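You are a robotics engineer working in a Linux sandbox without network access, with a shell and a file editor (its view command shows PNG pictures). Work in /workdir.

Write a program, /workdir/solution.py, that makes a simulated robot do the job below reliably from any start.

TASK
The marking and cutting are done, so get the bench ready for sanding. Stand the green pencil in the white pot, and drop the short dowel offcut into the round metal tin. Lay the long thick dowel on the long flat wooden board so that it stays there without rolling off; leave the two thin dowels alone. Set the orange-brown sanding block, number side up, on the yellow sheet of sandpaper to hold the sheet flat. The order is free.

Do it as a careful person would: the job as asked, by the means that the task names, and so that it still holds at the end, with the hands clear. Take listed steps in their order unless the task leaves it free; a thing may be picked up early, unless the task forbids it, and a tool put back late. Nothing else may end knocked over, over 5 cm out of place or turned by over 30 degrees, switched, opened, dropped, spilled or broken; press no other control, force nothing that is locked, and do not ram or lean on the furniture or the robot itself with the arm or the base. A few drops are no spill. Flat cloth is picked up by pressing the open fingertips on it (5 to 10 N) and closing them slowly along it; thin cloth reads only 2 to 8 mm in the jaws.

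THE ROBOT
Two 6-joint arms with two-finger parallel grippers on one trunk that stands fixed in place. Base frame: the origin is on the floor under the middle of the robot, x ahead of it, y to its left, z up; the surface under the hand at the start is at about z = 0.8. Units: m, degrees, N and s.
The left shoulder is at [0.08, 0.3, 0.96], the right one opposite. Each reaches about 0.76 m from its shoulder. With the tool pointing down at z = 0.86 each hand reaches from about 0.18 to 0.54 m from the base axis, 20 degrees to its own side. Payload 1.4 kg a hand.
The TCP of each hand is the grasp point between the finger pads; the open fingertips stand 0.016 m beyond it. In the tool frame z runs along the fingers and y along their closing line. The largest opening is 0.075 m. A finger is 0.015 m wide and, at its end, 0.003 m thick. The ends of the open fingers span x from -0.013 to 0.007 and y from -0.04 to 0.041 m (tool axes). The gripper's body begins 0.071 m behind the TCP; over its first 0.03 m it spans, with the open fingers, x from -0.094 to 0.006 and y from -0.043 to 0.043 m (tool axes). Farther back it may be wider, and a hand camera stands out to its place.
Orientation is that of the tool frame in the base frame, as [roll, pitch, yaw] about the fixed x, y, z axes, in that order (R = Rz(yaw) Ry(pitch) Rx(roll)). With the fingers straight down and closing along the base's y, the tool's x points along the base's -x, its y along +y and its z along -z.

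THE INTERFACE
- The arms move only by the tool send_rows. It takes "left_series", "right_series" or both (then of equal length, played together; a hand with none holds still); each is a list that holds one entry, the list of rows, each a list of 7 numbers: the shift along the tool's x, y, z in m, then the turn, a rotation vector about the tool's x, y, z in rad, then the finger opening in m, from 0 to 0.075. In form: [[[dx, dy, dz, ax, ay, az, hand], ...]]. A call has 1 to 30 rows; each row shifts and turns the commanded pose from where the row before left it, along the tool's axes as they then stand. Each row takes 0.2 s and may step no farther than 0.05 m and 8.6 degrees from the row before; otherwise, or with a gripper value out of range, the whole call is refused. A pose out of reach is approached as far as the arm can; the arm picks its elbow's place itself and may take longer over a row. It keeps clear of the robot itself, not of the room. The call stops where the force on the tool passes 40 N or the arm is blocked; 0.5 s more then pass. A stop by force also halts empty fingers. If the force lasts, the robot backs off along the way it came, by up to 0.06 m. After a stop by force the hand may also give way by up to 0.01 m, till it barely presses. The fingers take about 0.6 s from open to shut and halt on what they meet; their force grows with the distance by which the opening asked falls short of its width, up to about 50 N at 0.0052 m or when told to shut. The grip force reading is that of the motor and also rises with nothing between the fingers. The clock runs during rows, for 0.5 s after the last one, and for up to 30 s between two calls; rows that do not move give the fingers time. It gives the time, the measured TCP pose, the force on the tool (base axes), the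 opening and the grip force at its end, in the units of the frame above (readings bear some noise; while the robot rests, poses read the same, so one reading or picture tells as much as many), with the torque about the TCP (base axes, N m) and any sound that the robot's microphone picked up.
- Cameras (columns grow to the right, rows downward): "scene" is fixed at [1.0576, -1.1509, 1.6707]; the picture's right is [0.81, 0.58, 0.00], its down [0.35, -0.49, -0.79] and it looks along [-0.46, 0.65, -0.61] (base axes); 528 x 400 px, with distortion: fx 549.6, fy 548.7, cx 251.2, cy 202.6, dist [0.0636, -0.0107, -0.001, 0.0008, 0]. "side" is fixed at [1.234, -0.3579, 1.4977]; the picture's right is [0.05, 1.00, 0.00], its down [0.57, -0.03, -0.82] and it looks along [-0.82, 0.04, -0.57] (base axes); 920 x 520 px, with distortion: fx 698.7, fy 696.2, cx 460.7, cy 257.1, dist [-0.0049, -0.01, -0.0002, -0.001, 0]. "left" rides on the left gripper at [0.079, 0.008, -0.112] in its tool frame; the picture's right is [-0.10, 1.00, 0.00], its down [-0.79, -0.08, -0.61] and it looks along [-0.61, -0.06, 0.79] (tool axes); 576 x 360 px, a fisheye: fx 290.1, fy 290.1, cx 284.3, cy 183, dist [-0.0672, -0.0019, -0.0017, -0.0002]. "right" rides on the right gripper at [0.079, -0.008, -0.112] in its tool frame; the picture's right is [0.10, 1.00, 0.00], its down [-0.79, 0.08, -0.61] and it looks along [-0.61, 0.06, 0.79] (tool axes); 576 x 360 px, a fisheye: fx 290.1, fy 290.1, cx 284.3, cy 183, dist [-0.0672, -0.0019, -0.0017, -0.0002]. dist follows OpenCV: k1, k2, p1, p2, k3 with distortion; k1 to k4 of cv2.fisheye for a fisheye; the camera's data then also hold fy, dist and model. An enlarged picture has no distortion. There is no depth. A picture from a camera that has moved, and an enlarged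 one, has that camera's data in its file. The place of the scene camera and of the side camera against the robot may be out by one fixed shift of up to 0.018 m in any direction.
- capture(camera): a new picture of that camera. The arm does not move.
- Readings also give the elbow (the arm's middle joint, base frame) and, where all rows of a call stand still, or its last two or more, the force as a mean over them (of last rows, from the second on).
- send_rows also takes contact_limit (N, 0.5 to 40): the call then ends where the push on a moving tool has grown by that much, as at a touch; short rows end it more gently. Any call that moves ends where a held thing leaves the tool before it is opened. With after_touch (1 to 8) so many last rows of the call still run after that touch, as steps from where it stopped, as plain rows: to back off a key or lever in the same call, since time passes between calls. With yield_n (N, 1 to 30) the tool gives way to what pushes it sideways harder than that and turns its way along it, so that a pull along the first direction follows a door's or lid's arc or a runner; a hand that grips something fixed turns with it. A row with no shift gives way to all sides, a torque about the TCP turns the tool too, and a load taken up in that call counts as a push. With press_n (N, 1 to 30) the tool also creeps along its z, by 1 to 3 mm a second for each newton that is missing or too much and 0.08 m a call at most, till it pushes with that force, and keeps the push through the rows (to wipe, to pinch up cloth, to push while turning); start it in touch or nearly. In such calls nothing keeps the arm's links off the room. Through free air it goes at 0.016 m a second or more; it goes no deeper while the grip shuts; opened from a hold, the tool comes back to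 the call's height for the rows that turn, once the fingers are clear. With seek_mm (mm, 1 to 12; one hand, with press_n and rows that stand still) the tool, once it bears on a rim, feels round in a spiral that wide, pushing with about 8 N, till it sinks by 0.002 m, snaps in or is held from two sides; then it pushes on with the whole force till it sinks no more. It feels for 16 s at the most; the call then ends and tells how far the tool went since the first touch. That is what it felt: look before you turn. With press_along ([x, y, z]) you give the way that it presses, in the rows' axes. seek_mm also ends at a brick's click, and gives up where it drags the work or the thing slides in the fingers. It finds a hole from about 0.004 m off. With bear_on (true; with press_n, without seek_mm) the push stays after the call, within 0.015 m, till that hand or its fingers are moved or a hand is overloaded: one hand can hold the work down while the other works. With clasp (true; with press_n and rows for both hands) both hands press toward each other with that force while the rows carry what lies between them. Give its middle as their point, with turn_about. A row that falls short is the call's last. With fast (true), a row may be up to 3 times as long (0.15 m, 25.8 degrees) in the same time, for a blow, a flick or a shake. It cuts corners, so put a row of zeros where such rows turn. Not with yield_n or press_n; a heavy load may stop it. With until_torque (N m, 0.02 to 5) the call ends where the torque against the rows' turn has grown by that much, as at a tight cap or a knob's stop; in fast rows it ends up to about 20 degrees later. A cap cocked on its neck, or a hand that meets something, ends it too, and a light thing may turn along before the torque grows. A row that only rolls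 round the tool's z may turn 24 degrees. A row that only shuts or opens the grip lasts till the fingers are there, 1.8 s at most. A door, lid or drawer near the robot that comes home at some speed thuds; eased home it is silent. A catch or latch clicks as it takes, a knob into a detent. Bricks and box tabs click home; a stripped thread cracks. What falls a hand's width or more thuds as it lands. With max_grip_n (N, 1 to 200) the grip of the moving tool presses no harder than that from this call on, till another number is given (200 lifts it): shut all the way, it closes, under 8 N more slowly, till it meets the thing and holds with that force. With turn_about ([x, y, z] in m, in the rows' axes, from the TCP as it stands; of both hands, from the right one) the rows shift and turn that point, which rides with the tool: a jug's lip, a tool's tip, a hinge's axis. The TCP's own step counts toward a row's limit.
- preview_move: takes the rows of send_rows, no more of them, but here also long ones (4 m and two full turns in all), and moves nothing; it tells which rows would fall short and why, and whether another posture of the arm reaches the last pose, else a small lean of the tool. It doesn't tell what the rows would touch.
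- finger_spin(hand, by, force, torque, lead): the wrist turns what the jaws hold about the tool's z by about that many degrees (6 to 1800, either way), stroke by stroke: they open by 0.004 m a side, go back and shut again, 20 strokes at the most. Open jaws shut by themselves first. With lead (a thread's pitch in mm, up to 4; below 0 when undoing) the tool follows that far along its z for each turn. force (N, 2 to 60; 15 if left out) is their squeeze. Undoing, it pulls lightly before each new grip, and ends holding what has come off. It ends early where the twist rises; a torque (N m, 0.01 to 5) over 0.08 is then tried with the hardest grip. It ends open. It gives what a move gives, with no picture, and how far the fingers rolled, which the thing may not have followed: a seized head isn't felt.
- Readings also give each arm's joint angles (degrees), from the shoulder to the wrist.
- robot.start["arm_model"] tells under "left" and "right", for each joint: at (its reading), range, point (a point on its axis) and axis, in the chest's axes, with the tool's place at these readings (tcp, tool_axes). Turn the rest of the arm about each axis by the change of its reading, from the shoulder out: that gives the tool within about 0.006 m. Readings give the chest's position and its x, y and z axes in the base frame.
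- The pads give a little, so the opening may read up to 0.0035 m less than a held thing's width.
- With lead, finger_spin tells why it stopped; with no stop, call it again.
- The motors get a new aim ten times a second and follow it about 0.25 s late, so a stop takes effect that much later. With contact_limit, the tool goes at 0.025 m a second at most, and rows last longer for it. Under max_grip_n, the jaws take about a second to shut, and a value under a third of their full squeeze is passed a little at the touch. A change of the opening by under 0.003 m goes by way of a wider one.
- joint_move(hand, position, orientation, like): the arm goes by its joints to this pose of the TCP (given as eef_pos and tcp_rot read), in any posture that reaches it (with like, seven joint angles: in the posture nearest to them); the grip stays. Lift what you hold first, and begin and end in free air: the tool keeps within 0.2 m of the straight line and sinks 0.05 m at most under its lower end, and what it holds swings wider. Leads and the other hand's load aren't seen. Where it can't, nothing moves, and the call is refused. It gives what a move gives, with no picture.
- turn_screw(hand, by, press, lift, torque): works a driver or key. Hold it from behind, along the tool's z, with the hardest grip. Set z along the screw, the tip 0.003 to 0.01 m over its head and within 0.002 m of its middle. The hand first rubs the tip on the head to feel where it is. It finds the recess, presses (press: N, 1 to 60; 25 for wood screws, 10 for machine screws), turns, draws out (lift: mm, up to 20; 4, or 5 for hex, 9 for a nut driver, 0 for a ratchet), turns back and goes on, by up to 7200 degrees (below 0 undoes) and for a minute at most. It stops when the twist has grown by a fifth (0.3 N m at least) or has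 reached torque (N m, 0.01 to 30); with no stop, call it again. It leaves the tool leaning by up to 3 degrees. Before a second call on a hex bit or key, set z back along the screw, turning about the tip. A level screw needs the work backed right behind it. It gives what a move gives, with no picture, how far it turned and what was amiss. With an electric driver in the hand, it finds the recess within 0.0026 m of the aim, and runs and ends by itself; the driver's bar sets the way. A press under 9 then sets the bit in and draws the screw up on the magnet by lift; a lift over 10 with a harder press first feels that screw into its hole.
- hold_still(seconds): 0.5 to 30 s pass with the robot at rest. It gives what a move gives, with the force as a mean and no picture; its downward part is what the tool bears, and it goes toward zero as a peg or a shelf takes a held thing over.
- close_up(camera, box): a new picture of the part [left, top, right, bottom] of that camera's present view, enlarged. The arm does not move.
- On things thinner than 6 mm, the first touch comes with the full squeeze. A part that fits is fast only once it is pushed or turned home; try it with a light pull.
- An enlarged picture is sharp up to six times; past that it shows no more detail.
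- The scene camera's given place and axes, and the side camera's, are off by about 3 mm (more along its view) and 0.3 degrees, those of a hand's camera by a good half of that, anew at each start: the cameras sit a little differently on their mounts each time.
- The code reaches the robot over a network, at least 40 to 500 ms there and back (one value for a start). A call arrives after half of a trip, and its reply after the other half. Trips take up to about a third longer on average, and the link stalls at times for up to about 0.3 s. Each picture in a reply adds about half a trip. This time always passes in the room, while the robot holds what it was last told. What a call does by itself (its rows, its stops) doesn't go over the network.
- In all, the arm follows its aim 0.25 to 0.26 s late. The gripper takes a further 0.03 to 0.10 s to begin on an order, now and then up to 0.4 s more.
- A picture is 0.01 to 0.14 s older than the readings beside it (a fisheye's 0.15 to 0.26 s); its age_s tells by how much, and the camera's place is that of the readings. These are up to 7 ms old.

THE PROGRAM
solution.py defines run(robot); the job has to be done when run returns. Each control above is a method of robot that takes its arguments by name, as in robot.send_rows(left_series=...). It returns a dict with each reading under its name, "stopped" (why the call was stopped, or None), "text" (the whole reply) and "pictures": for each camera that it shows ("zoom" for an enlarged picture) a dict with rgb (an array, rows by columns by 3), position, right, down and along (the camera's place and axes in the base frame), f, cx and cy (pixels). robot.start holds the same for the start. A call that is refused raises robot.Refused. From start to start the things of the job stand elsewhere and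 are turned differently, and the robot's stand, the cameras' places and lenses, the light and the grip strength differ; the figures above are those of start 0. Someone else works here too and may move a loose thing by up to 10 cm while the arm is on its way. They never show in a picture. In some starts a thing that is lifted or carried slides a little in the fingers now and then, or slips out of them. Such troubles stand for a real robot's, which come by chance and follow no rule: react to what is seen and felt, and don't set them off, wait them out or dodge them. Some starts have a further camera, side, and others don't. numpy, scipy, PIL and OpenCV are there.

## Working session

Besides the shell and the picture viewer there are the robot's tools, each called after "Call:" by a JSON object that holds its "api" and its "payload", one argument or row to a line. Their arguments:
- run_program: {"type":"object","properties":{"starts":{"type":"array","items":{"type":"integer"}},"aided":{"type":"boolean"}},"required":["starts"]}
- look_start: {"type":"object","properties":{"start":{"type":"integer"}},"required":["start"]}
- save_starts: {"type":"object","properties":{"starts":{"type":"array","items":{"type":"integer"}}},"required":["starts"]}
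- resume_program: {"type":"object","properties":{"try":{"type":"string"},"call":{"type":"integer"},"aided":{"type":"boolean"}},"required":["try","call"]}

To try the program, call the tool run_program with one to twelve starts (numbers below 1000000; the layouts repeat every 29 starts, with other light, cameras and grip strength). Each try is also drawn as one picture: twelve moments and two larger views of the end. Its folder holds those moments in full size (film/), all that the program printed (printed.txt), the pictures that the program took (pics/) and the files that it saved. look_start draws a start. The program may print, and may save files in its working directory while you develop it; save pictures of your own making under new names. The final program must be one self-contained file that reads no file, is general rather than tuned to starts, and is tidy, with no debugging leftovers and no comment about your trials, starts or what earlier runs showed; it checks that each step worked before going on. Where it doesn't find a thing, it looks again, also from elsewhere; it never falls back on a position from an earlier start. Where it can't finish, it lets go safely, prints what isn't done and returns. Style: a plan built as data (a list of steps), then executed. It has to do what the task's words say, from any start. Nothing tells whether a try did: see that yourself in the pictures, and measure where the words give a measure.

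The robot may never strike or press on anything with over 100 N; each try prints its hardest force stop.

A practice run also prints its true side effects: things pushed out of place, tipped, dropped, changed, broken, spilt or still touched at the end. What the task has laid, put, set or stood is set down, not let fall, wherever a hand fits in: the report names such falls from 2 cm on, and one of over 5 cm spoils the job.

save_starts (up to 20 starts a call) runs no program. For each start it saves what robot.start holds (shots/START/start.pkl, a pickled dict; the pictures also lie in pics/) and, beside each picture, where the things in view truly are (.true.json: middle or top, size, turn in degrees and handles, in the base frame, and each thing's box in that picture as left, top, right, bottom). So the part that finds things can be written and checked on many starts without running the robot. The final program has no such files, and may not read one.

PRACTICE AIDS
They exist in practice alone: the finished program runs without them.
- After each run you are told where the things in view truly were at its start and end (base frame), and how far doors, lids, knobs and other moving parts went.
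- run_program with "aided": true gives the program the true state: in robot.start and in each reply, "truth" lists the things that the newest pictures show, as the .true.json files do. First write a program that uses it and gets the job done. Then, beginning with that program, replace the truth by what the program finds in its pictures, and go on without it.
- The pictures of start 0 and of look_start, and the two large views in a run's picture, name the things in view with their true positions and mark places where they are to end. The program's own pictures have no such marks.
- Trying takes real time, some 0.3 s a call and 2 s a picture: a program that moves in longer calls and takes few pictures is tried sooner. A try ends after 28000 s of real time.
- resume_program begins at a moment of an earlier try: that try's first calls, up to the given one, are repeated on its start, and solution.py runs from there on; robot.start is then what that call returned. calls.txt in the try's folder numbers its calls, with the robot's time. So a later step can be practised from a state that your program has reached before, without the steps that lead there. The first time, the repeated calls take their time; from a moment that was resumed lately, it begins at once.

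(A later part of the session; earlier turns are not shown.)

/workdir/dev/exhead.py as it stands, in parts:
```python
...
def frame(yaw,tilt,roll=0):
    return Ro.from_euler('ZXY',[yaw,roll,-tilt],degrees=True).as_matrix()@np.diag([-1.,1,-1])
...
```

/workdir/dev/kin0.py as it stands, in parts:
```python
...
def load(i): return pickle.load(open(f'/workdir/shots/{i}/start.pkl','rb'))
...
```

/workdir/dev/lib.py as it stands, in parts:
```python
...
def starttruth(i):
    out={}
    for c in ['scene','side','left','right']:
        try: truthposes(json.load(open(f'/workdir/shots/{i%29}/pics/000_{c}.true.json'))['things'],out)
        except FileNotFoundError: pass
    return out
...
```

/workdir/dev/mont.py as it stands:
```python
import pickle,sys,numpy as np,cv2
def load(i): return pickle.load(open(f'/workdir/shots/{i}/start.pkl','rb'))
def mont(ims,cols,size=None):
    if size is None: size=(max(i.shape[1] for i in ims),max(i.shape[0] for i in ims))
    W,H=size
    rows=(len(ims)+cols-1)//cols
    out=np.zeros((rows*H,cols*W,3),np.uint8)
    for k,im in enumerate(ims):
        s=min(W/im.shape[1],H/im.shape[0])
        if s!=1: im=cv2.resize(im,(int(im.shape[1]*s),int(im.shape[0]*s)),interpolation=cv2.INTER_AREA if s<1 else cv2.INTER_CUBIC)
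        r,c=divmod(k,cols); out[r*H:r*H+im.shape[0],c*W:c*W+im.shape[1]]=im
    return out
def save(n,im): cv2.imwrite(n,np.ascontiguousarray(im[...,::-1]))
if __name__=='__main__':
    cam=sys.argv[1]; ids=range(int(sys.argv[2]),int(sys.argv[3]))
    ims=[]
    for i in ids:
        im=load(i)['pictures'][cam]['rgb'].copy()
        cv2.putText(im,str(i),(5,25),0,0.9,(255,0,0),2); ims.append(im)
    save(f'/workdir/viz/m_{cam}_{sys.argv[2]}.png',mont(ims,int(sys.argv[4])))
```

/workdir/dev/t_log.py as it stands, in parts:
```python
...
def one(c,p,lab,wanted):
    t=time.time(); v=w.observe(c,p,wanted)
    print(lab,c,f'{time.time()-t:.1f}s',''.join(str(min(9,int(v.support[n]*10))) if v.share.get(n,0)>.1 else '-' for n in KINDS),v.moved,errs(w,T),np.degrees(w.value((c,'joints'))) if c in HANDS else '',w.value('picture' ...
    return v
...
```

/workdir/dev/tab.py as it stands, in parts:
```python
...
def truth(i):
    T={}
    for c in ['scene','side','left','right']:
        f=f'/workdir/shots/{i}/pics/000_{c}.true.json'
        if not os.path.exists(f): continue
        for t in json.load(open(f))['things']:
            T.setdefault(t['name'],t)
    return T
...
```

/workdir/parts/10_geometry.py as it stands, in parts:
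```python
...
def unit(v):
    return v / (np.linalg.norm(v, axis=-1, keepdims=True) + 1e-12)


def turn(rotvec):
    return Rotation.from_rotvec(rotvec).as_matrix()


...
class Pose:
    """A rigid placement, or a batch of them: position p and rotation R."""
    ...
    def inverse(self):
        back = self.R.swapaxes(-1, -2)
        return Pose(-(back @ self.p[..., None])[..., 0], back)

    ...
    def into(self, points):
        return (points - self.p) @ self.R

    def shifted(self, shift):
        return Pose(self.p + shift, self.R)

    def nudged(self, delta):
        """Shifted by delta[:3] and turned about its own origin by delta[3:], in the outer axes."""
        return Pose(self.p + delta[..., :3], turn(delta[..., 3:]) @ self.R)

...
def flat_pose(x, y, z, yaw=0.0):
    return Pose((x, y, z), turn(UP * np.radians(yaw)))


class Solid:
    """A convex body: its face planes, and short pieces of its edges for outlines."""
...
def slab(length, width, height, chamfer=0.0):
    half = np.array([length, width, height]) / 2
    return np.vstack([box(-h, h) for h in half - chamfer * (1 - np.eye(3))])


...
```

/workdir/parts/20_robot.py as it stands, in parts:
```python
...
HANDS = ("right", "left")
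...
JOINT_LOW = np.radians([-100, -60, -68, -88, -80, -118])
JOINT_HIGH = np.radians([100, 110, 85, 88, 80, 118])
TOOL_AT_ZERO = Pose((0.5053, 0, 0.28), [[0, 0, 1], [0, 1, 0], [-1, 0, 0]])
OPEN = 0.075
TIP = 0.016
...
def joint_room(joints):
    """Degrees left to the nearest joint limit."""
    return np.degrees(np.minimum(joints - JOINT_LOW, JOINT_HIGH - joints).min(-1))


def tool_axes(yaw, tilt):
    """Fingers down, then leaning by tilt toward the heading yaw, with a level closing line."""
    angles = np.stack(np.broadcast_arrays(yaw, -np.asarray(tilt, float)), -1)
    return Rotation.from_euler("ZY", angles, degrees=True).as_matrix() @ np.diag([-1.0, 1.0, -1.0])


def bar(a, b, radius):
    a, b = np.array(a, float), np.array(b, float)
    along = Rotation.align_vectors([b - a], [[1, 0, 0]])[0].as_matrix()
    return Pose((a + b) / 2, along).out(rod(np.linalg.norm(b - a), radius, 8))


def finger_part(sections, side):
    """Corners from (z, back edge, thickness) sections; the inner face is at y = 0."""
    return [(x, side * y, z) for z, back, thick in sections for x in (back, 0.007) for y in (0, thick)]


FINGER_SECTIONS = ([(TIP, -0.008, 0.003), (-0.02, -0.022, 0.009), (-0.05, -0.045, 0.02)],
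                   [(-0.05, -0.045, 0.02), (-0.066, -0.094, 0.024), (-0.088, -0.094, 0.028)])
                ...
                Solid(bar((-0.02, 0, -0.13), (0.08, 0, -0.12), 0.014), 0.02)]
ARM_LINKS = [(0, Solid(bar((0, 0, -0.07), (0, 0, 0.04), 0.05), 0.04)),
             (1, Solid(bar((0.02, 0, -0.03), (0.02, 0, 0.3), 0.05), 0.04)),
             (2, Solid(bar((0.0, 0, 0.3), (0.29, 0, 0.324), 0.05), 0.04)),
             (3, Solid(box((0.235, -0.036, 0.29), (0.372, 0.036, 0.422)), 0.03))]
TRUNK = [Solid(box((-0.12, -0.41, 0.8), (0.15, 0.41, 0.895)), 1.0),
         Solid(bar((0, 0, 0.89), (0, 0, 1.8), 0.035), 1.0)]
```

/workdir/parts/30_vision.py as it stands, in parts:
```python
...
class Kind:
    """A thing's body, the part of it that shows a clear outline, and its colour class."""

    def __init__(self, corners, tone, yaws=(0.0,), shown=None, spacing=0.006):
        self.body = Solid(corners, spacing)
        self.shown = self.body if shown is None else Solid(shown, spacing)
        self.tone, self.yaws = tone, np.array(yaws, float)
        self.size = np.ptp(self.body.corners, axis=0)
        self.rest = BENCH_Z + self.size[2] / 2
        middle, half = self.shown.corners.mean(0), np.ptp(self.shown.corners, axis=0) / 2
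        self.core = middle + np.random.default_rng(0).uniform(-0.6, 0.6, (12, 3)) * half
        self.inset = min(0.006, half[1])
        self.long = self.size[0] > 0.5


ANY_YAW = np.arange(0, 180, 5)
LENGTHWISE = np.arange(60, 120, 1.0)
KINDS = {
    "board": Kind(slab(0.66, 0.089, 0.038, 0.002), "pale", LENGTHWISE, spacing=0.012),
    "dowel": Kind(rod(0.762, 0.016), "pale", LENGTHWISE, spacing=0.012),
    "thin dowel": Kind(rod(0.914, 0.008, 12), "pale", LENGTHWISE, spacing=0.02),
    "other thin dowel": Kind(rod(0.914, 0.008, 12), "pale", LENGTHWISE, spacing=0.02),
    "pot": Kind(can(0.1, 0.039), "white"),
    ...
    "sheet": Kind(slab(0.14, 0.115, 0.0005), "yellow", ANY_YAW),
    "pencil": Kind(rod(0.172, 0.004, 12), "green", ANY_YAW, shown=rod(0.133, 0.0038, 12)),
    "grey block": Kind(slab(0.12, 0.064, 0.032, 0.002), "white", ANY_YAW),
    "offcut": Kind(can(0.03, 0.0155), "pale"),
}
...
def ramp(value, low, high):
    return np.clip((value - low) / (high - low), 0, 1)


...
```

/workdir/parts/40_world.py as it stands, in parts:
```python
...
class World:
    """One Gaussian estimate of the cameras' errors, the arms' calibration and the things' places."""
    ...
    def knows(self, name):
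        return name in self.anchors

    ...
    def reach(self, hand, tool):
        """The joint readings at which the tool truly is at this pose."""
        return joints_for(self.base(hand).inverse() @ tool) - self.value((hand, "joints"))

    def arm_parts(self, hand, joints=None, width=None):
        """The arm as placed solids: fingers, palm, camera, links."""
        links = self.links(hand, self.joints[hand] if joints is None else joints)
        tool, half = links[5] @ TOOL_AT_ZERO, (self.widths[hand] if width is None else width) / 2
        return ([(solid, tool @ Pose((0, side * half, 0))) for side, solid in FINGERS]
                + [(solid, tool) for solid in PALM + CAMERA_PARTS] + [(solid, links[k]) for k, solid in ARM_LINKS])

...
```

```bash
cd /workdir; export OPENBLAS_NUM_THREADS=1; python3 - <<'E'
import pickle,json,sys
sys.path.insert(0,'dev')
s=pickle.load(open('shots/0/start.pkl','rb'))
print(s['arm_model']['right'])
from tab import truth
import numpy as np
names={}
for i in range(29):
    T=truth(i); b=T['sandpaper sheet']['centre']
    for n,t in T.items():
        c=np.array(t.get('centre',t.get('top')))[:2]-b[:2]
        names.setdefault(n,[]).append([*c,t.get('foot_top_z',[0,0])[1],*t.get('size',[0,0])[:2]])
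for n,v in names.items():
    v=np.array(v); print(n,len(v),v.min(0).round(3),v.max(0).round(3)[:3])
for i in range(29):
    T=truth(i); o=f'{i:2d} '
    for n in ['pencil','pen pot','dowel end','scrap tin','thick four-spot dowel','coarse sanding block','sandpaper sheet']:
        t=T[n]; c=t['centre']; o+= f"{n[:5]} {c[0]:.2f},{c[1]:5.2f}"+(f",{t.get('yaw',0):4.0f}" if n in('pencil','coarse sanding block') else '')+"|"
    print(o)
E
```

```text
{'at': [-0.22, 26.82, 0.0, 93.34, 59.95, 89.6, -0.3], 'range': [[-148.0, 173.0], [-88.0, 118.0], [0.0, 0.0], [2.0, 175.0], [-88.0, 88.0], [2.0, 178.0], [-118.0, 118.0]], 'point': [[0.06, -0.3, -0.0409], [0.08, -0.3001, 0.0], [0.08, -0.3001, 0.0], [0.1991, -0.3005, 0.2356], [0.4411, -0.3015, 0.1644], [0.4804, -0.3016, 0.0903], [0.4409, -0.3012, 0.0551]], 'axis': [[0.0, 0.0, 1.0], [0.0039, 1.0, 0.0], [0.0, 0.0, 0.0], [0.0039, 1.0, 0.0], [0.0039, 1.0, 0.0], [-1.0, 0.0039, 0.002], [-0.002, 0.007, -1.0]], 'slides': [False, False, False, False, False, False, False], 'tcp': [0.3966, -0.3004, -0.0758], 'tool_axes': [[-1.0, -0.0013, 0.002], [-0.0013, 1.0, 0.007], [-0.002, 0.007, -1.0]]}
pencil 29 [-0.074 -0.361  0.808  0.172  0.008] [ 0.055 -0.154  0.808]
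pen pot 29 [-0.04  -0.55   0.9    0.08   0.078] [ 0.093 -0.376  0.9  ]
dowel end 29 [-0.027 -0.434  0.83   0.031  0.031] [ 0.128 -0.255  0.83 ]
scrap tin 29 [-0.009 -0.278  0.87   0.1    0.1  ] [ 0.083 -0.127  0.87 ]
thick four-spot dowel 29 [-0.137 -0.246  0.832  0.762  0.032] [-0.12  -0.123  0.832]
backer board top 29 [-0.239 -0.222  0.     0.66   0.088] [-0.239 -0.222  0.   ]
coarse sanding block 29 [-0.099  0.145  0.832  0.12   0.064] [0.075 0.268 0.832]
sandpaper sheet 29 [0. 0. 0. 0. 0.] [0. 0. 0.]
tape measure 29 [-0.23   0.43   0.867  0.072  0.032] [-0.23   0.43   0.867]
backer board 24 [-0.239 -0.222  0.838  0.66   0.089] [-0.239 -0.222  0.838]
sander switch 28 [-0.119  0.617  0.     0.     0.   ] [-0.119  0.617  0.   ]
palm sander 29 [-0.155  0.634  0.935  0.135  0.14 ] [-0.155  0.634  0.935]
battery pack 28 [-0.231 -0.746  0.846  0.108  0.072] [-0.172  0.678  0.939]
fine sanding block 29 [0.13  0.44  0.832 0.12  0.064] [0.13  0.44  0.832]
thin dowel 11 [ 0.177 -0.13   0.816  0.914  0.016] [ 0.177 -0.13   0.816]
cordless drill 18 [-0.171 -0.748  1.025  0.14   0.066] [-0.171 -0.748  1.025]
drill direction switch 7 [-0.169 -0.74   0.     0.     0.   ] [-0.169 -0.74   0.   ]
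drill trigger 1 [-0.164 -0.762  0.     0.     0.   ] [-0.164 -0.762  0.   ]
 0 penci 0.53,-0.29, -82|pen p 0.56,-0.64|dowel 0.55,-0.51|scrap 0.62,-0.33|thick 0.45,-0.33|coars 0.55, 0.10,  18|sandp 0.57,-0.11|
 1 penci 0.52,-0.36,  90|pen p 0.65,-0.51|dowel 0.67,-0.42|scrap 0.62,-0.25|thick 0.45,-0.33|coars 0.55, 0.13,   5|sandp 0.57,-0.11|
 2 penci 0.53,-0.29, -91|pen p 0.61,-0.57|dowel 0.62,-0.40|scrap 0.65,-0.27|thick 0.45,-0.28|coars 0.65, 0.12, -69|sandp 0.57,-0.06|
 3 penci 0.45,-0.45, -78|pen p 0.48,-0.69|dowel 0.59,-0.56|scrap 0.55,-0.45|thick 0.40,-0.43|coars 0.53,-0.03,  36|sandp 0.52,-0.21|
 4 penci 0.47,-0.32, -90|pen p 0.54,-0.66|dowel 0.53,-0.36|scrap 0.60,-0.26|thick 0.40,-0.33|coars 0.47, 0.16,   4|sandp 0.52,-0.11|
 5 penci 0.54,-0.43,-101|pen p 0.58,-0.67|dowel 0.68,-0.53|scrap 0.65,-0.37|thick 0.45,-0.38|coars 0.55, 0.07, -72|sandp 0.57,-0.16|
 6 penci 0.57,-0.41,  90|pen p 0.64,-0.64|dowel 0.64,-0.52|scrap 0.66,-0.34|thick 0.49,-0.28|coars 0.69, 0.01,  89|sandp 0.62,-0.16|
 7 penci 0.48,-0.41,  74|pen p 0.55,-0.71|dowel 0.54,-0.53|scrap 0.59,-0.44|thick 0.40,-0.43|coars 0.50, 0.01,  11|sandp 0.52,-0.21|
 8 penci 0.51,-0.35, -74|pen p 0.65,-0.61|dowel 0.66,-0.41|scrap 0.62,-0.26|thick 0.45,-0.33|coars 0.58, 0.13, 102|sandp 0.57,-0.11|
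 9 penci 0.46,-0.26,  76|pen p 0.53,-0.62|dowel 0.64,-0.51|scrap 0.59,-0.39|thick 0.40,-0.33|coars 0.53, 0.08,  26|sandp 0.52,-0.11|
10 penci 0.54,-0.41,  81|pen p 0.60,-0.61|dowel 0.64,-0.52|scrap 0.63,-0.30|thick 0.45,-0.38|coars 0.56,-0.01, -18|sandp 0.57,-0.16|
11 penci 0.59,-0.51,   3|pen p 0.64,-0.65|dowel 0.54,-0.43|scrap 0.65,-0.33|thick 0.43,-0.41|coars 0.58, 0.03,  52|sandp 0.57,-0.16|
12 penci 0.46,-0.38, -90|pen p 0.52,-0.54|dowel 0.62,-0.42|scrap 0.60,-0.31|thick 0.40,-0.30|coars 0.57, 0.06,-150|sandp 0.52,-0.16|
13 penci 0.62,-0.40, 178|pen p 0.56,-0.61|dowel 0.60,-0.46|scrap 0.63,-0.30|thick 0.45,-0.38|coars 0.57, 0.09,  31|sandp 0.57,-0.16|
14 penci 0.47,-0.36,  90|pen p 0.51,-0.57|dowel 0.53,-0.43|scrap 0.57,-0.33|thick 0.40,-0.33|coars 0.51, 0.04, 148|sandp 0.52,-0.11|
15 penci 0.47,-0.38,  91|pen p 0.52,-0.66|dowel 0.56,-0.45|scrap 0.55,-0.33|thick 0.39,-0.30|coars 0.51, 0.04, -11|sandp 0.52,-0.16|
16 penci 0.51,-0.42,-106|pen p 0.62,-0.64|dowel 0.68,-0.43|scrap 0.64,-0.31|thick 0.45,-0.38|coars 0.49, 0.09,  -6|sandp 0.57,-0.16|
17 penci 0.53,-0.42,-176|pen p 0.50,-0.59|dowel 0.61,-0.52|scrap 0.53,-0.31|thick 0.40,-0.33|coars 0.56, 0.15,  48|sandp 0.52,-0.11|
18 penci 0.53,-0.32, -75|pen p 0.55,-0.70|dowel 0.69,-0.57|scrap 0.64,-0.32|thick 0.45,-0.38|coars 0.63, 0.07,-107|sandp 0.57,-0.16|
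19 penci 0.56,-0.42,-150|pen p 0.59,-0.70|dowel 0.60,-0.51|scrap 0.59,-0.29|thick 0.45,-0.38|coars 0.63, 0.01,  56|sandp 0.57,-0.16|
20 penci 0.50,-0.36,-103|pen p 0.58,-0.70|dowel 0.54,-0.49|scrap 0.64,-0.34|thick 0.45,-0.38|coars 0.47, 0.09, 137|sandp 0.57,-0.16|
21 penci 0.47,-0.41,  90|pen p 0.49,-0.68|dowel 0.60,-0.49|scrap 0.54,-0.33|thick 0.40,-0.38|coars 0.58,-0.01,-142|sandp 0.52,-0.16|
22 penci 0.48,-0.25,  90|pen p 0.61,-0.50|dowel 0.59,-0.38|scrap 0.56,-0.22|thick 0.40,-0.23|coars 0.57, 0.18,  29|sandp 0.52,-0.01|
23 penci 0.45,-0.32,  94|pen p 0.57,-0.63|dowel 0.65,-0.50|scrap 0.57,-0.28|thick 0.40,-0.33|coars 0.47, 0.13, -17|sandp 0.52,-0.11|
24 penci 0.45,-0.41,  90|pen p 0.59,-0.60|dowel 0.58,-0.50|scrap 0.56,-0.40|thick 0.40,-0.38|coars 0.48, 0.06, 162|sandp 0.52,-0.16|
25 penci 0.59,-0.47, 125|pen p 0.55,-0.63|dowel 0.68,-0.52|scrap 0.56,-0.28|thick 0.45,-0.33|coars 0.58, 0.04, -63|sandp 0.57,-0.11|
26 penci 0.46,-0.34, 100|pen p 0.50,-0.67|dowel 0.55,-0.48|scrap 0.57,-0.37|thick 0.39,-0.35|coars 0.57, 0.09,-151|sandp 0.52,-0.16|
27 penci 0.61,-0.51,  27|pen p 0.54,-0.70|dowel 0.62,-0.63|scrap 0.58,-0.35|thick 0.45,-0.43|coars 0.61, 0.04,  79|sandp 0.57,-0.21|
28 penci 0.50,-0.43,  85|pen p 0.64,-0.60|dowel 0.57,-0.59|scrap 0.62,-0.36|thick 0.45,-0.38|coars 0.53, 0.04,  90|sandp 0.57,-0.16|
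```

```bash
cd /workdir; export OPENBLAS_NUM_THREADS=1; python3 - <<'E'
import re
p='parts/20_robot.py'; s=open(p).read()
a=s.index('FINGER_SECTIONS'); b=s.index('ARM_LINKS')
s=s[:a]+'''FINGER_SECTIONS = ([(TIP, -0.008, 0.003), (0.008, -0.013, 0.005), (-0.05, -0.045, 0.021)],
                   [(-0.05, -0.045, 0.021), (-0.066, -0.094, 0.023), (-0.08, -0.094, 0.023)])
FINGERS = [(side, Solid(finger_part(sections, side), 0.007)) for side in (-1, 1) for sections in FINGER_SECTIONS]
PALM = [Solid(box((-0.094, -0.044, -0.101), (0.006, 0.044, -0.071)), 0.015),
        Solid(bar((-0.044, 0, -0.1), (-0.044, 0, -0.2), 0.032), 0.02)]
CAMERA_PARTS = [Solid(Pose((0.086, 0, -0.121), turn([0, -0.66, 0])).out(slab(0.024, 0.042, 0.024)), 0.012),
                Solid(bar((-0.02, 0, -0.13), (0.08, 0, -0.122), 0.013), 0.015)]
'''+s[b:]
s=s.replace('''TRUNK = [Solid(box((-0.12, -0.41, 0.8), (0.15, 0.41, 0.895)), 1.0),''','''TRUNK = [Solid(box((-0.12, -0.43, 0.8), (0.15, 0.43, 0.895)), 1.0),''')
open(p,'w').write(s)
E
cat > parts/50_planning.py <<'E'


# ---------------------------------------------------------------- room to move

HOLLOW = {"pot": 0.005, "tin": 0.002}  # wall thickness
ENOUGH = 0.02


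def distance_to(solid, points, wall=None):
    """How far points in a solid's own frame are from it; with a wall, it is an open round vessel."""
    low, high = solid.corners.min(0), solid.corners.max(0)
    gap = np.maximum(low - points, points - high).max(-1)
    near = gap < 2 * ENOUGH
    if wall is None:
        gap[near] = solid.gap(points[near])
    else:
        x, y, z = points[near].T
        across = abs(np.hypot(x, y) - high[0] + wall / 2) - wall / 2
        gap[near] = np.where(z > high[2], np.hypot(np.maximum(across, 0), z - high[2]), across)
    return gap


def dots(solid):
    return np.vstack([solid.corners, solid.middles])


def finger_dots(opening):
    return np.vstack([dots(solid) + (0, side * opening / 2, 0) for side, solid in FINGERS])


def slack(world, hand, joints, opening, load=None, touching=()):
    """For each posture, the room that the hand and its load (name, grip) have beyond their safety margins.

    The fingers and the load may be in contact with what is named in touching."""
    links = world.links(hand, joints)
    tool = links[5] @ TOOL_AT_ZERO
    body = np.concatenate([tool.out(np.vstack([dots(solid) for solid in PALM + CAMERA_PARTS])),
                           links[3].out(dots(ARM_LINKS[3][1]))], 1)
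    groups = [(body, 0.008, ()), (tool.out(finger_dots(opening)), 0.003, touching)]
    if load:
        groups.append(((tool @ load[1].inverse()).out(KINDS[load[0]].dots), 0.003, touching))
    obstacles = [(name, KINDS[name].body, world.pose(name)) for name in world.anchors
                 if name != "sheet" and not (load and name == load[0])]
    other = HANDS[hand == HANDS[0]]
    obstacles += [("robot", solid, Pose()) for solid in TRUNK] + [("robot", *part) for part in world.arm_parts(other)]
    spare = np.full(len(joints), ENOUGH)
    for points, margin, allowed in groups:
        if "bench" not in allowed:
            spare = np.minimum(spare, points[..., 2].min(1) - BENCH_Z - margin)
        low, high = points.min((0, 1)) - 2 * ENOUGH, points.max((0, 1)) + 2 * ENOUGH
        for name, solid, pose in obstacles:
            corners = pose.out(solid.corners)
            if name not in allowed and (corners.max(0) > low).all() and (corners.min(0) < high).all():
                spare = np.minimum(spare, distance_to(solid, pose.into(points), HOLLOW.get(name)).min(1) - margin)
    for points, *_ in groups[:2]:
        spare = np.minimum(spare, above_clutter(world, points).min(1))
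    return spare


def above_clutter(world, points):
    """Tools of unknown shape lie to both sides of the job's things: how far points are clear of those strips."""
    sides = [world.pose(name).p[1] for name in ("pot", "offcut", "sheet", "block", "pencil") if world.knows(name)]
    y, z = points[..., 1], points[..., 2]
    beyond = np.maximum(min(sides, default=0) - y, y - max(sides, default=0))
    return np.maximum(0.12 - beyond, z - BENCH_Z - np.minimum(beyond, 0.17))


def between(start, end, step=0.04):
    return np.linspace(start, end, 2 + int(abs(end - start).max() / step))


def raised(world, hand, joints, height):
    """The posture with the tool that much higher, as far as the joints allow."""
    tool = world.tool(hand, joints).shifted(UP * height)
    return np.clip(world.reach(hand, tool), JOINT_LOW + 0.1, JOINT_HIGH - 0.1)


def route(world, hand, goal, opening, load=None):
    """The lowest free way to a posture, as a list of postures to pass through, or None."""
    start = world.joints[hand]
    needed = min(0.012, slack(world, hand, np.array([start, goal]), opening, load).min() - 0.002)
    heights = world.tool(hand, np.array([start, goal])).p[:, 2]
    for level in heights.min() + np.array([0, 0.02, 0.04, 0.07, 0.1, 0.14, 0.2]):
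        over = [raised(world, hand, q, level - z) for q, z in zip((start, goal), heights) if level > z + 0.01]
        stops = [start, *over, goal]
        path = np.vstack([between(a, b) for a, b in zip(stops, stops[1:])])
        if slack(world, hand, path, opening, load).min() >= needed:
            return stops[1:]
    return None


# ---------------------------------------------------------------- where to take hold and where to let go

class Options:
    """Tool poses to choose from, each with a cost and the shift to the pose that it is approached from."""

    def __init__(self, tools, costs, backs):
        self.tools, self.costs, self.backs = tools, costs, np.broadcast_to(backs, tools.p.shape)

    def ranked(self, world, hand, opening, load=None, touching=(), limit=np.inf, count=120):
        """The reachable and free ones, as (cost, tool, back), cheapest first."""
        joints = np.stack([world.reach(hand, self.tools.shifted(part * self.backs)) for part in (0, 0.4, 1)], 1)
        room = joint_room(joints).min(1)
        costs = np.where(room > 2, self.costs + 4 * ramp(-room, -14, -2) ** 2, np.inf)
        order, found = np.argsort(costs)[:(costs < limit).sum()], []
        for batch in np.array_split(order, range(count, len(order), count))[:6]:
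            if len(batch) and not (found and costs[batch[0]] > min(found)[0]):
                spare = slack(world, hand, joints[batch].reshape(-1, 6), opening, load, touching).reshape(-1, 3).min(1)
                found += [(costs[k] + 4 * ramp(-s, -0.014, 0) ** 2, k) for k, s in zip(batch, spare) if s > 0]
        return [(cost, self.tools[k], self.backs[k]) for cost, k in sorted(found) if cost < limit]


def combinations(*values):
    return [column.ravel() for column in np.meshgrid(*values)]


def grips(pose, name, yaw, tilt, roll, along, depth, gap, costs, rise=0.0):
    """Tool poses that straddle a thing: its middle line lies at least depth beyond the TCP, and the fingertips stay
    gap above what it rests on. Yaw and along refer to the thing's own x axis."""
    kind = KINDS[name]
    R = pose.R @ turn(np.radians(roll)[:, None] * (1, 0, 0)) @ tool_axes(yaw, tilt)
    tips = box((-0.008, -kind.opening / 2, TIP), (0.007, kind.opening / 2, TIP))
    lowest = (R[:, 2] @ tips.T).min(1)
    depth = np.maximum(depth, (gap - kind.size[2] / 2 - rise - lowest) / -R[:, 2, 2])
    tools = Pose(pose.out(along[:, None] * (1, 0, 0)) + np.outer(rise, UP) - depth[:, None] * R[:, :, 2], R)
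    return Options(tools, costs, (kind.size[2] + 0.035) * unit(UP - 0.7 * R[:, :, 2]))


def dowel_grips(pose):
    yaw, tilt, roll, along = combinations([0, 180], [0, -10, 10], np.arange(-20, 21, 10), [0, -0.01, 0.01])
    costs = (tilt / 15) ** 2 + (roll / 12) ** 2 + (along / 0.007) ** 2
    return grips(pose, "dowel", yaw, tilt, roll, along, 0.005, 0.004, costs)


def pencil_grips(pose):
    yaw, tilt, roll, along = combinations([0, 180], np.arange(-45, 46, 15), [0, -8, 8], [-0.055, -0.04, 0.04, 0.055])
    costs = (tilt / 35) ** 2 + (roll / 4) ** 2 + 0.3 * (abs(along) > 0.05)
    return grips(pose, "pencil", yaw, tilt, roll, along, 0.0, 0.0, costs)


def offcut_grips(pose):
    yaw, tilt, rise = combinations(np.arange(0, 360, 10), [-15, 0, 15, 25, 35, 42, 48, 53], [0.001, 0.006])
    costs = (tilt / 35) ** 2 + 60 * rise
    return grips(pose, "offcut", yaw, tilt, 0 * yaw, 0 * yaw, 0.004, 0.004, costs, rise)


def block_grips(pose):
    yaw, tilt, roll, along = combinations([0, 180], [-40, -30, -15, 0, 15, 30, 40, 48], np.arange(-15, 16, 5),
                                          [0, -0.02, 0.02, -0.038, 0.038])
    costs = (tilt / 35) ** 2 + (roll / 4) ** 2 + (along / 0.03) ** 2
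    return grips(pose, "block", yaw, tilt, roll, along, 0.004, 0.004, costs)


def level_spots(support, height, grip, yaw, x, y, costs, lift):
    """Tool poses that put a thing level at (x, y, yaw) in its support's frame."""
    places = Pose(np.c_[x, y, np.full(len(x), height)], turn(np.outer(np.radians(yaw), UP)))
    return Options(support @ places @ grip, costs, UP * lift)


def along_board(board, grip):
    yaw, x = combinations([0, 180], [0, -0.025, 0.025])
    height = (KINDS["board"].size[2] + KINDS["dowel"].size[2]) / 2
    return level_spots(board, height, grip, yaw, x, 0 * x, (x / 0.025) ** 2, 0.025)


def onto_sheet(sheet, grip):
    yaw, x, y = combinations(np.arange(0, 360, 10), [0, -0.01, 0.01], [0, -0.012, 0.012])
    costs = 3 * np.sin(np.radians(yaw)) ** 2 + (np.hypot(x, y) / 0.012) ** 2
    return level_spots(sheet, KINDS["block"].size[2] / 2, grip, yaw, x, y, costs, 0.02)


def into_tin(tin, grip):
    """The offcut hangs in or just over the tin, whichever way up."""
    yaw, tilt, height, inward = combinations(np.arange(-180, 180, 15), [0, 15, 30, 40, 50, 60],
                                             [-0.005, 0.015, 0.03, 0.045, 0.06], [0, 0.012])
    R = tool_axes(yaw, tilt)
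    middles = tin.p + np.outer(height, UP) - inward[:, None] * unit(R[:, :, 2] * (1, 1, 0))
    costs = (tilt / 60) ** 2 + 30 * height + 40 * inward
    backs = (0.075 - height)[:, None] * (UP - 0.3 * R[:, :, 2] * (1, 1, 0))
    return Options(Pose(middles - R @ grip.inverse().p, R), costs, backs)


def into_pot(pot, grip):
    """The pencil's longer free end goes down to the pot's floor, upright or leaning a little."""
    lean, way, spin = combinations([0, 8, 15, 22], np.arange(0, 360, 45), np.arange(0, 360, 12))
    keep = (lean > 0) | (way == 0)
    lean, way, spin = np.radians([lean[keep], way[keep], spin[keep]])
    end = np.sign(grip.p[0])
    tipped = turn(lean[:, None] * np.c_[-np.sin(way), np.cos(way), 0 * way])
    R = tipped @ turn(np.outer(spin, UP)) @ turn([0, -end * np.pi / 2, 0])
    upward, depth = tipped[:, :, 2], KINDS["pot"].size[2] / 2 - POT_FLOOR
    middles = pot.p + upward * (KINDS["pencil"].size[0] / 2 - depth / upward[:, 2:])
    return Options(Pose(middles, R) @ grip, (np.degrees(lean) / 14) ** 2, upward * 0.115)


POT_FLOOR = 0.009


class Choice:
    def __init__(self, cost, hand, tool, back):
        self.cost, self.hand, self.tool, self.back = cost, hand, tool, back


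def choose_spot(world, step, hand, grip, limit=np.inf):
    """The best way to put down a thing held with this grip, or None."""
    kind = KINDS[step.thing]
    ranked = step.spots(world.pose(step.target), grip).ranked(
        world, hand, kind.width + 0.014, (step.thing, grip), step.rests_on, limit, 30)
    return Choice(ranked[0][0], hand, *ranked[0][1:]) if ranked else None


def choose_grip(world, step, hands=HANDS, pose=None):
    """The best way to take a thing so that it can also be put where the step wants it, or None."""
    pose, best = pose or world.pose(step.thing), Choice(np.inf, None, None, None)
    for hand in hands:
        for cost, tool, back in step.grips(pose).ranked(world, hand, KINDS[step.thing].opening, None,
                                                        (step.thing, "bench"), best.cost):
            spot = cost < best.cost and choose_spot(world, step, hand, pose.inverse() @ tool, best.cost - cost)
            if spot:
                best = Choice(cost + spot.cost, hand, tool, back)
    return best if best.hand else None
E
python3 - <<'E'
p='/workdir/parts/30_vision.py'; s=open(p).read()
s=s.replace('''    def __init__(self, corners, tone, yaws=(0.0,), shown=None, spacing=0.006):''','''    def __init__(self, corners, tone, yaws=(0.0,), shown=None, spacing=0.006, opening=OPEN):''')
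s=s.replace('''        self.long = self.size[0] > 0.5
''','''        self.long = self.size[0] > 0.5
        self.width, self.opening = self.size[1], opening
        self.dots = np.vstack([self.body.corners, self.body.middles[::1 + len(self.body.middles) // 150]])
''')
s=s.replace('''rod(0.762, 0.016), "pale", LENGTHWISE, spacing=0.012)''','''rod(0.762, 0.016), "pale", LENGTHWISE, spacing=0.012, opening=0.052)''')
s=s.replace('''shown=rod(0.133, 0.0038, 12))''','''shown=rod(0.133, 0.0038, 12), opening=0.024)''')
s=s.replace('''Kind(can(0.03, 0.0155), "pale")''','''Kind(can(0.03, 0.0155), "pale", opening=0.052)''')
open(p,'w').write(s)
E
cat > dev/t_plan.py <<'E'
from lib import *
from collections import namedtuple
S=namedtuple('S','thing target grips spots rests_on')
steps=[S('dowel','board',dowel_grips,along_board,('board',)),S('pencil','pot',pencil_grips,into_pot,()),S('offcut','tin',offcut_grips,into_tin,()),S('block','sheet',block_grips,onto_sheet,('bench',))]
PARK=np.radians([0,0,0,75,0,0])
def desc(w,c):
    q=np.degrees(w.reach(c.hand,c.tool)); z=c.tool.R[:,2]
    return f'{c.hand[0]} c{c.cost:.1f} t{np.degrees(np.arccos(-z[2].clip(-1,1))):.0f} r{np.degrees(np.arcsin(c.tool.R[2,1])):.0f} j{joint_room(np.radians(q)):.0f}'
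for i in eval(sys.argv[1]):
    w=World(); T=starttruth(i)
    for n,p in T.items(): w.put(n,p.shifted([float(sys.argv[2]),0,0]))
    for h in HANDS: w.joints[h]=PARK; w.widths[h]=OPEN
    o=f'{i:2d} ';t=time.time()
    for st in steps:
        c=choose_grip(w,st)
        if not c: o+=st.thing[:3]+' NONE | '; continue
        g=w.pose(st.thing).inverse()@c.tool; s=choose_spot(w,st,c.hand,g)
        o+=f'{st.thing[:3]} {desc(w,c)} > {desc(w,s)[2:]}'+(f' z{s.tool.p[2]:.3f}' if st.thing=='offcut' else '')+' | '
        w.put(st.thing,s.tool@g.inverse())
        if st.thing in('pencil','offcut'): w.put(st.thing,flat_pose(*w.pose(st.target).p).nudged(np.r_[0,0,.04*(st.thing=='pencil'),0,1.57,0]))
    print(o,f'{time.time()-t:.1f}s',flush=True)
E
cd dev; python3 t_plan.py "range(29)" 0
```

```text
 0 dow r c0.0 t0 r0 j30 > c0.0 t0 r0 j28 | pen r c1.3 t0 r0 j29 > c1.3 t90 r0 j29 | off r c1.7 t15 r-0 j15 > c1.3 t30 r0 j26 z0.871 | blo r c1.3 t40 r0 j20 > c0.0 t40 r0 j67 |  2.3s
 1 dow r c0.0 t0 r0 j30 > c0.0 t0 r0 j28 | pen r c1.3 t0 r0 j24 > c1.3 t90 r0 j31 | off r c3.7 t42 r0 j22 > c1.3 t30 r0 j35 z0.871 | blo l c2.2 t48 r0 j59 > c0.4 t48 r0 j17 |  1.0s
 2 dow r c0.0 t0 r0 j37 > c0.0 t0 r0 j38 | pen r c1.3 t0 r0 j26 > c1.3 t90 r0 j15 | off r c2.4 t25 r0 j21 > c1.8 t40 r0 j29 z0.886 | blo NONE |  2.4s
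 3 dow r c0.4 t0 r0 j41 > c0.0 t0 r0 j40 | pen r c1.6 t15 r0 j12 > c1.3 t75 r0 j52 | off r c2.0 t35 r0 j22 > c1.0 t15 r-0 j25 z0.872 | blo r c0.6 t15 r0 j27 > c0.0 t15 r0 j49 |  1.3s
 4 dow r c0.0 t0 r0 j30 > c0.0 t0 r0 j28 | pen r c1.3 t0 r0 j37 > c1.3 t90 r0 j30 | off r c1.5 t0 r0 j20 > c1.4 t30 r-0 j43 z0.869 | blo l c1.7 t40 r0 j56 > c0.4 t40 r0 j23 |  5.4s
 5 dow r c0.0 t0 r0 j23 > c0.0 t0 r0 j17 | pen r c2.0 t0 r0 j20 > c1.3 t90 r0 j35 | off r c3.4 t42 r0 j12 > c1.8 t40 r0 j22 z0.886 | blo r c15.5 t42 r-15 j20 > c0.0 t42 r-15 j61 |  1.4s
 6 dow r c0.0 t0 r0 j33 > c0.0 t0 r0 j18 | pen r c5.6 t8 r-8 j25 > c1.3 t90 r-0 j40 | off r c2.9 t35 r0 j15 > c1.5 t40 r0 j39 z0.874 | blo NONE |  2.1s
 7 dow r c0.0 t0 r0 j41 > c0.0 t0 r0 j40 | pen r c1.3 t0 r0 j32 > c1.3 t90 r0 j37 | off r c1.9 t25 r0 j29 > c1.3 t30 r0 j41 z0.871 | blo r c0.6 t15 r0 j30 > c0.0 t15 r0 j49 |  2.3s
 8 dow r c0.0 t0 r0 j30 > c0.0 t0 r0 j28 | pen r c1.3 t0 r0 j17 > c1.3 t90 r0 j23 | off r c2.4 t35 r0 j17 > c1.3 t30 r0 j38 z0.871 | blo NONE |  1.9s
 9 dow r c1.9 t14 r-10 j36 > c0.0 t14 r-10 j29 | pen r c1.3 t0 r0 j34 > c1.3 t90 r-0 j28 | off r c2.4 t35 r-0 j17 > c1.3 t30 r0 j46 z0.871 | blo r c1.2 t30 r0 j27 > c0.0 t30 r0 j70 |  1.6s
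10 dow r c0.0 t0 r0 j23 > c0.0 t0 r0 j17 | pen r c1.7 t0 r0 j19 > c1.3 t90 r0 j29 | off r c2.5 t35 r0 j24 > c1.3 t30 r-0 j29 z0.871 | blo r c1.3 t40 r0 j29 > c0.0 t40 r0 j70 |  1.3s
11 dow r c0.0 t0 r0 j18 > c0.0 t0 r0 j17 | pen r c5.9 t30 r0 j58 > c4.9 t60 r-22 j9 | off r c2.0 t15 r0 j22 > c1.8 t40 r0 j21 z0.885 | blo r c1.3 t40 r0 j32 > c0.0 t40 r0 j70 |  4.3s
12 dow r c0.0 t0 r0 j36 > c0.0 t0 r0 j15 | pen r c1.3 t0 r0 j29 > c1.3 t90 r0 j20 | off r c3.1 t35 r0 j42 > c1.2 t30 r0 j43 z0.874 | blo r c1.3 t30 r0 j15 > c0.0 t30 r0 j72 |  1.4s
13 dow r c0.0 t0 r0 j23 > c0.0 t0 r0 j17 | pen r c2.7 t30 r0 j57 > c1.9 t65 r-6 j12 | off r c1.9 t25 r0 j26 > c1.3 t30 r0 j28 z0.871 | blo r c1.3 t40 r0 j18 > c0.0 t40 r0 j70 |  1.4s
14 dow r c0.0 t0 r0 j30 > c0.0 t0 r0 j28 | pen r c1.6 t0 r0 j34 > c1.3 t90 r0 j22 | off r c1.2 t15 r0 j37 > c1.0 t15 r0 j27 z0.871 | blo l c2.4 t48 r0 j71 > c0.1 t48 r0 j21 |  2.9s
15 dow r c0.0 t0 r0 j37 > c0.0 t0 r0 j15 | pen r c1.3 t0 r0 j33 > c1.3 t90 r0 j24 | off r c1.2 t15 r0 j28 > c1.0 t15 r0 j29 z0.871 | blo r c1.2 t30 r0 j28 > c0.0 t30 r0 j72 |  2.5s
16 dow r c0.0 t0 r0 j23 > c0.0 t0 r0 j17 | pen r c1.3 t0 r0 j27 > c1.3 t90 r-0 j27 | off r c2.8 t42 r0 j28 > c1.3 t30 r0 j28 z0.871 | blo r c1.3 t40 r0 j32 > c0.0 t40 r0 j70 |  1.3s
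17 dow r c0.0 t0 r0 j30 > c0.0 t0 r0 j28 | pen r c2.1 t30 r0 j69 > c1.3 t60 r-0 j13 | off r c2.0 t35 r-0 j31 > c1.0 t15 r0 j33 z0.872 | blo l c1.7 t40 r0 j42 > c0.4 t40 r0 j23 |  1.2s
18 dow r c0.0 t0 r0 j23 > c0.0 t0 r0 j17 | pen r c1.3 t0 r0 j21 > c1.3 t90 r0 j36 | off r c4.8 t53 r0 j20 > c1.3 t30 r0 j21 z0.874 | blo r c5.9 t48 r-5 j12 > c0.8 t48 r-5 j60 |  1.0s
19 dow r c0.0 t0 r0 j23 > c0.0 t0 r0 j17 | pen r c5.3 t30 r0 j38 > c4.2 t105 r-1 j17 | off r c2.4 t35 r-0 j41 > c1.3 t30 r0 j37 z0.871 | blo r c1.9 t40 r0 j12 > c0.0 t40 r0 j73 |  2.1s
20 dow r c0.2 t0 r0 j23 > c0.0 t0 r0 j17 | pen r c1.3 t0 r0 j32 > c1.3 t90 r-0 j31 | off r c1.6 t15 r-0 j27 > c1.3 t30 r-0 j23 z0.871 | blo r c14.2 t21 r15 j28 > c0.0 t21 r15 j25 |  2.9s
21 dow r c0.0 t0 r0 j22 > c0.0 t0 r0 j15 | pen r c1.3 t0 r0 j31 > c1.3 t90 r0 j27 | off r c1.6 t25 r0 j20 > c1.0 t15 r-0 j31 z0.872 | blo r c0.8 t30 r0 j16 > c0.0 t30 r0 j70 |  1.5s
22 dow r c0.0 t0 r0 j43 > c0.0 t0 r0 j41 | pen r c1.3 t0 r0 j33 > c1.3 t90 r0 j24 | off r c1.6 t25 r0 j41 > c1.0 t15 r-0 j26 z0.872 | blo l c0.7 t30 r0 j49 > c0.0 t30 r0 j32 |  2.1s
23 dow r c0.2 t0 r0 j40 > c0.0 t0 r0 j41 | pen r c1.3 t0 r0 j38 > c1.3 t90 r0 j33 | off r c2.0 t35 r-0 j16 > c1.0 t15 r0 j26 z0.872 | blo l c1.7 t40 r0 j53 > c0.4 t40 r0 j23 |  1.9s
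24 dow r c0.4 t0 r0 j43 > c0.0 t0 r0 j41 | pen r c1.3 t0 r0 j25 > c1.3 t90 r0 j32 | off r c3.3 t25 r0 j23 > c1.0 t15 r0 j27 z0.872 | blo r c1.3 t40 r-0 j32 > c0.0 t40 r-0 j65 |  1.9s
25 dow r c0.0 t0 r0 j39 > c0.0 t0 r0 j40 | pen r c4.2 t15 r-0 j31 > c3.7 t71 r-14 j8 | off r c2.9 t48 r-0 j26 > c1.0 t15 r0 j27 z0.871 | blo NONE |  0.8s
26 dow r c0.0 t0 r0 j25 > c0.0 t0 r0 j15 | pen r c1.3 t0 r0 j35 > c1.3 t90 r0 j28 | off r c1.6 t15 r-0 j26 > c1.3 t30 r0 j36 z0.871 | blo r c1.3 t40 r-0 j17 > c0.0 t40 r-0 j65 |  3.0s
27 dow r c0.0 t0 r0 j16 > c0.0 t0 r0 j38 | pen r c4.7 t30 r0 j26 > c4.0 t55 r14 j10 | off r c2.8 t42 r0 j13 > c1.3 t30 r-0 j51 z0.871 | blo r c4.1 t48 r-5 j9 > c0.0 t48 r-5 j65 |  0.7s
28 dow r c0.0 t0 r0 j23 > c0.0 t0 r0 j17 | pen r c1.3 t0 r0 j27 > c1.3 t90 r-0 j22 | off r c2.4 t35 r0 j28 > c1.3 t30 r0 j32 z0.871 | blo r c1.3 t40 r0 j27 > c0.0 t40 r0 j70 |  1.7s
```

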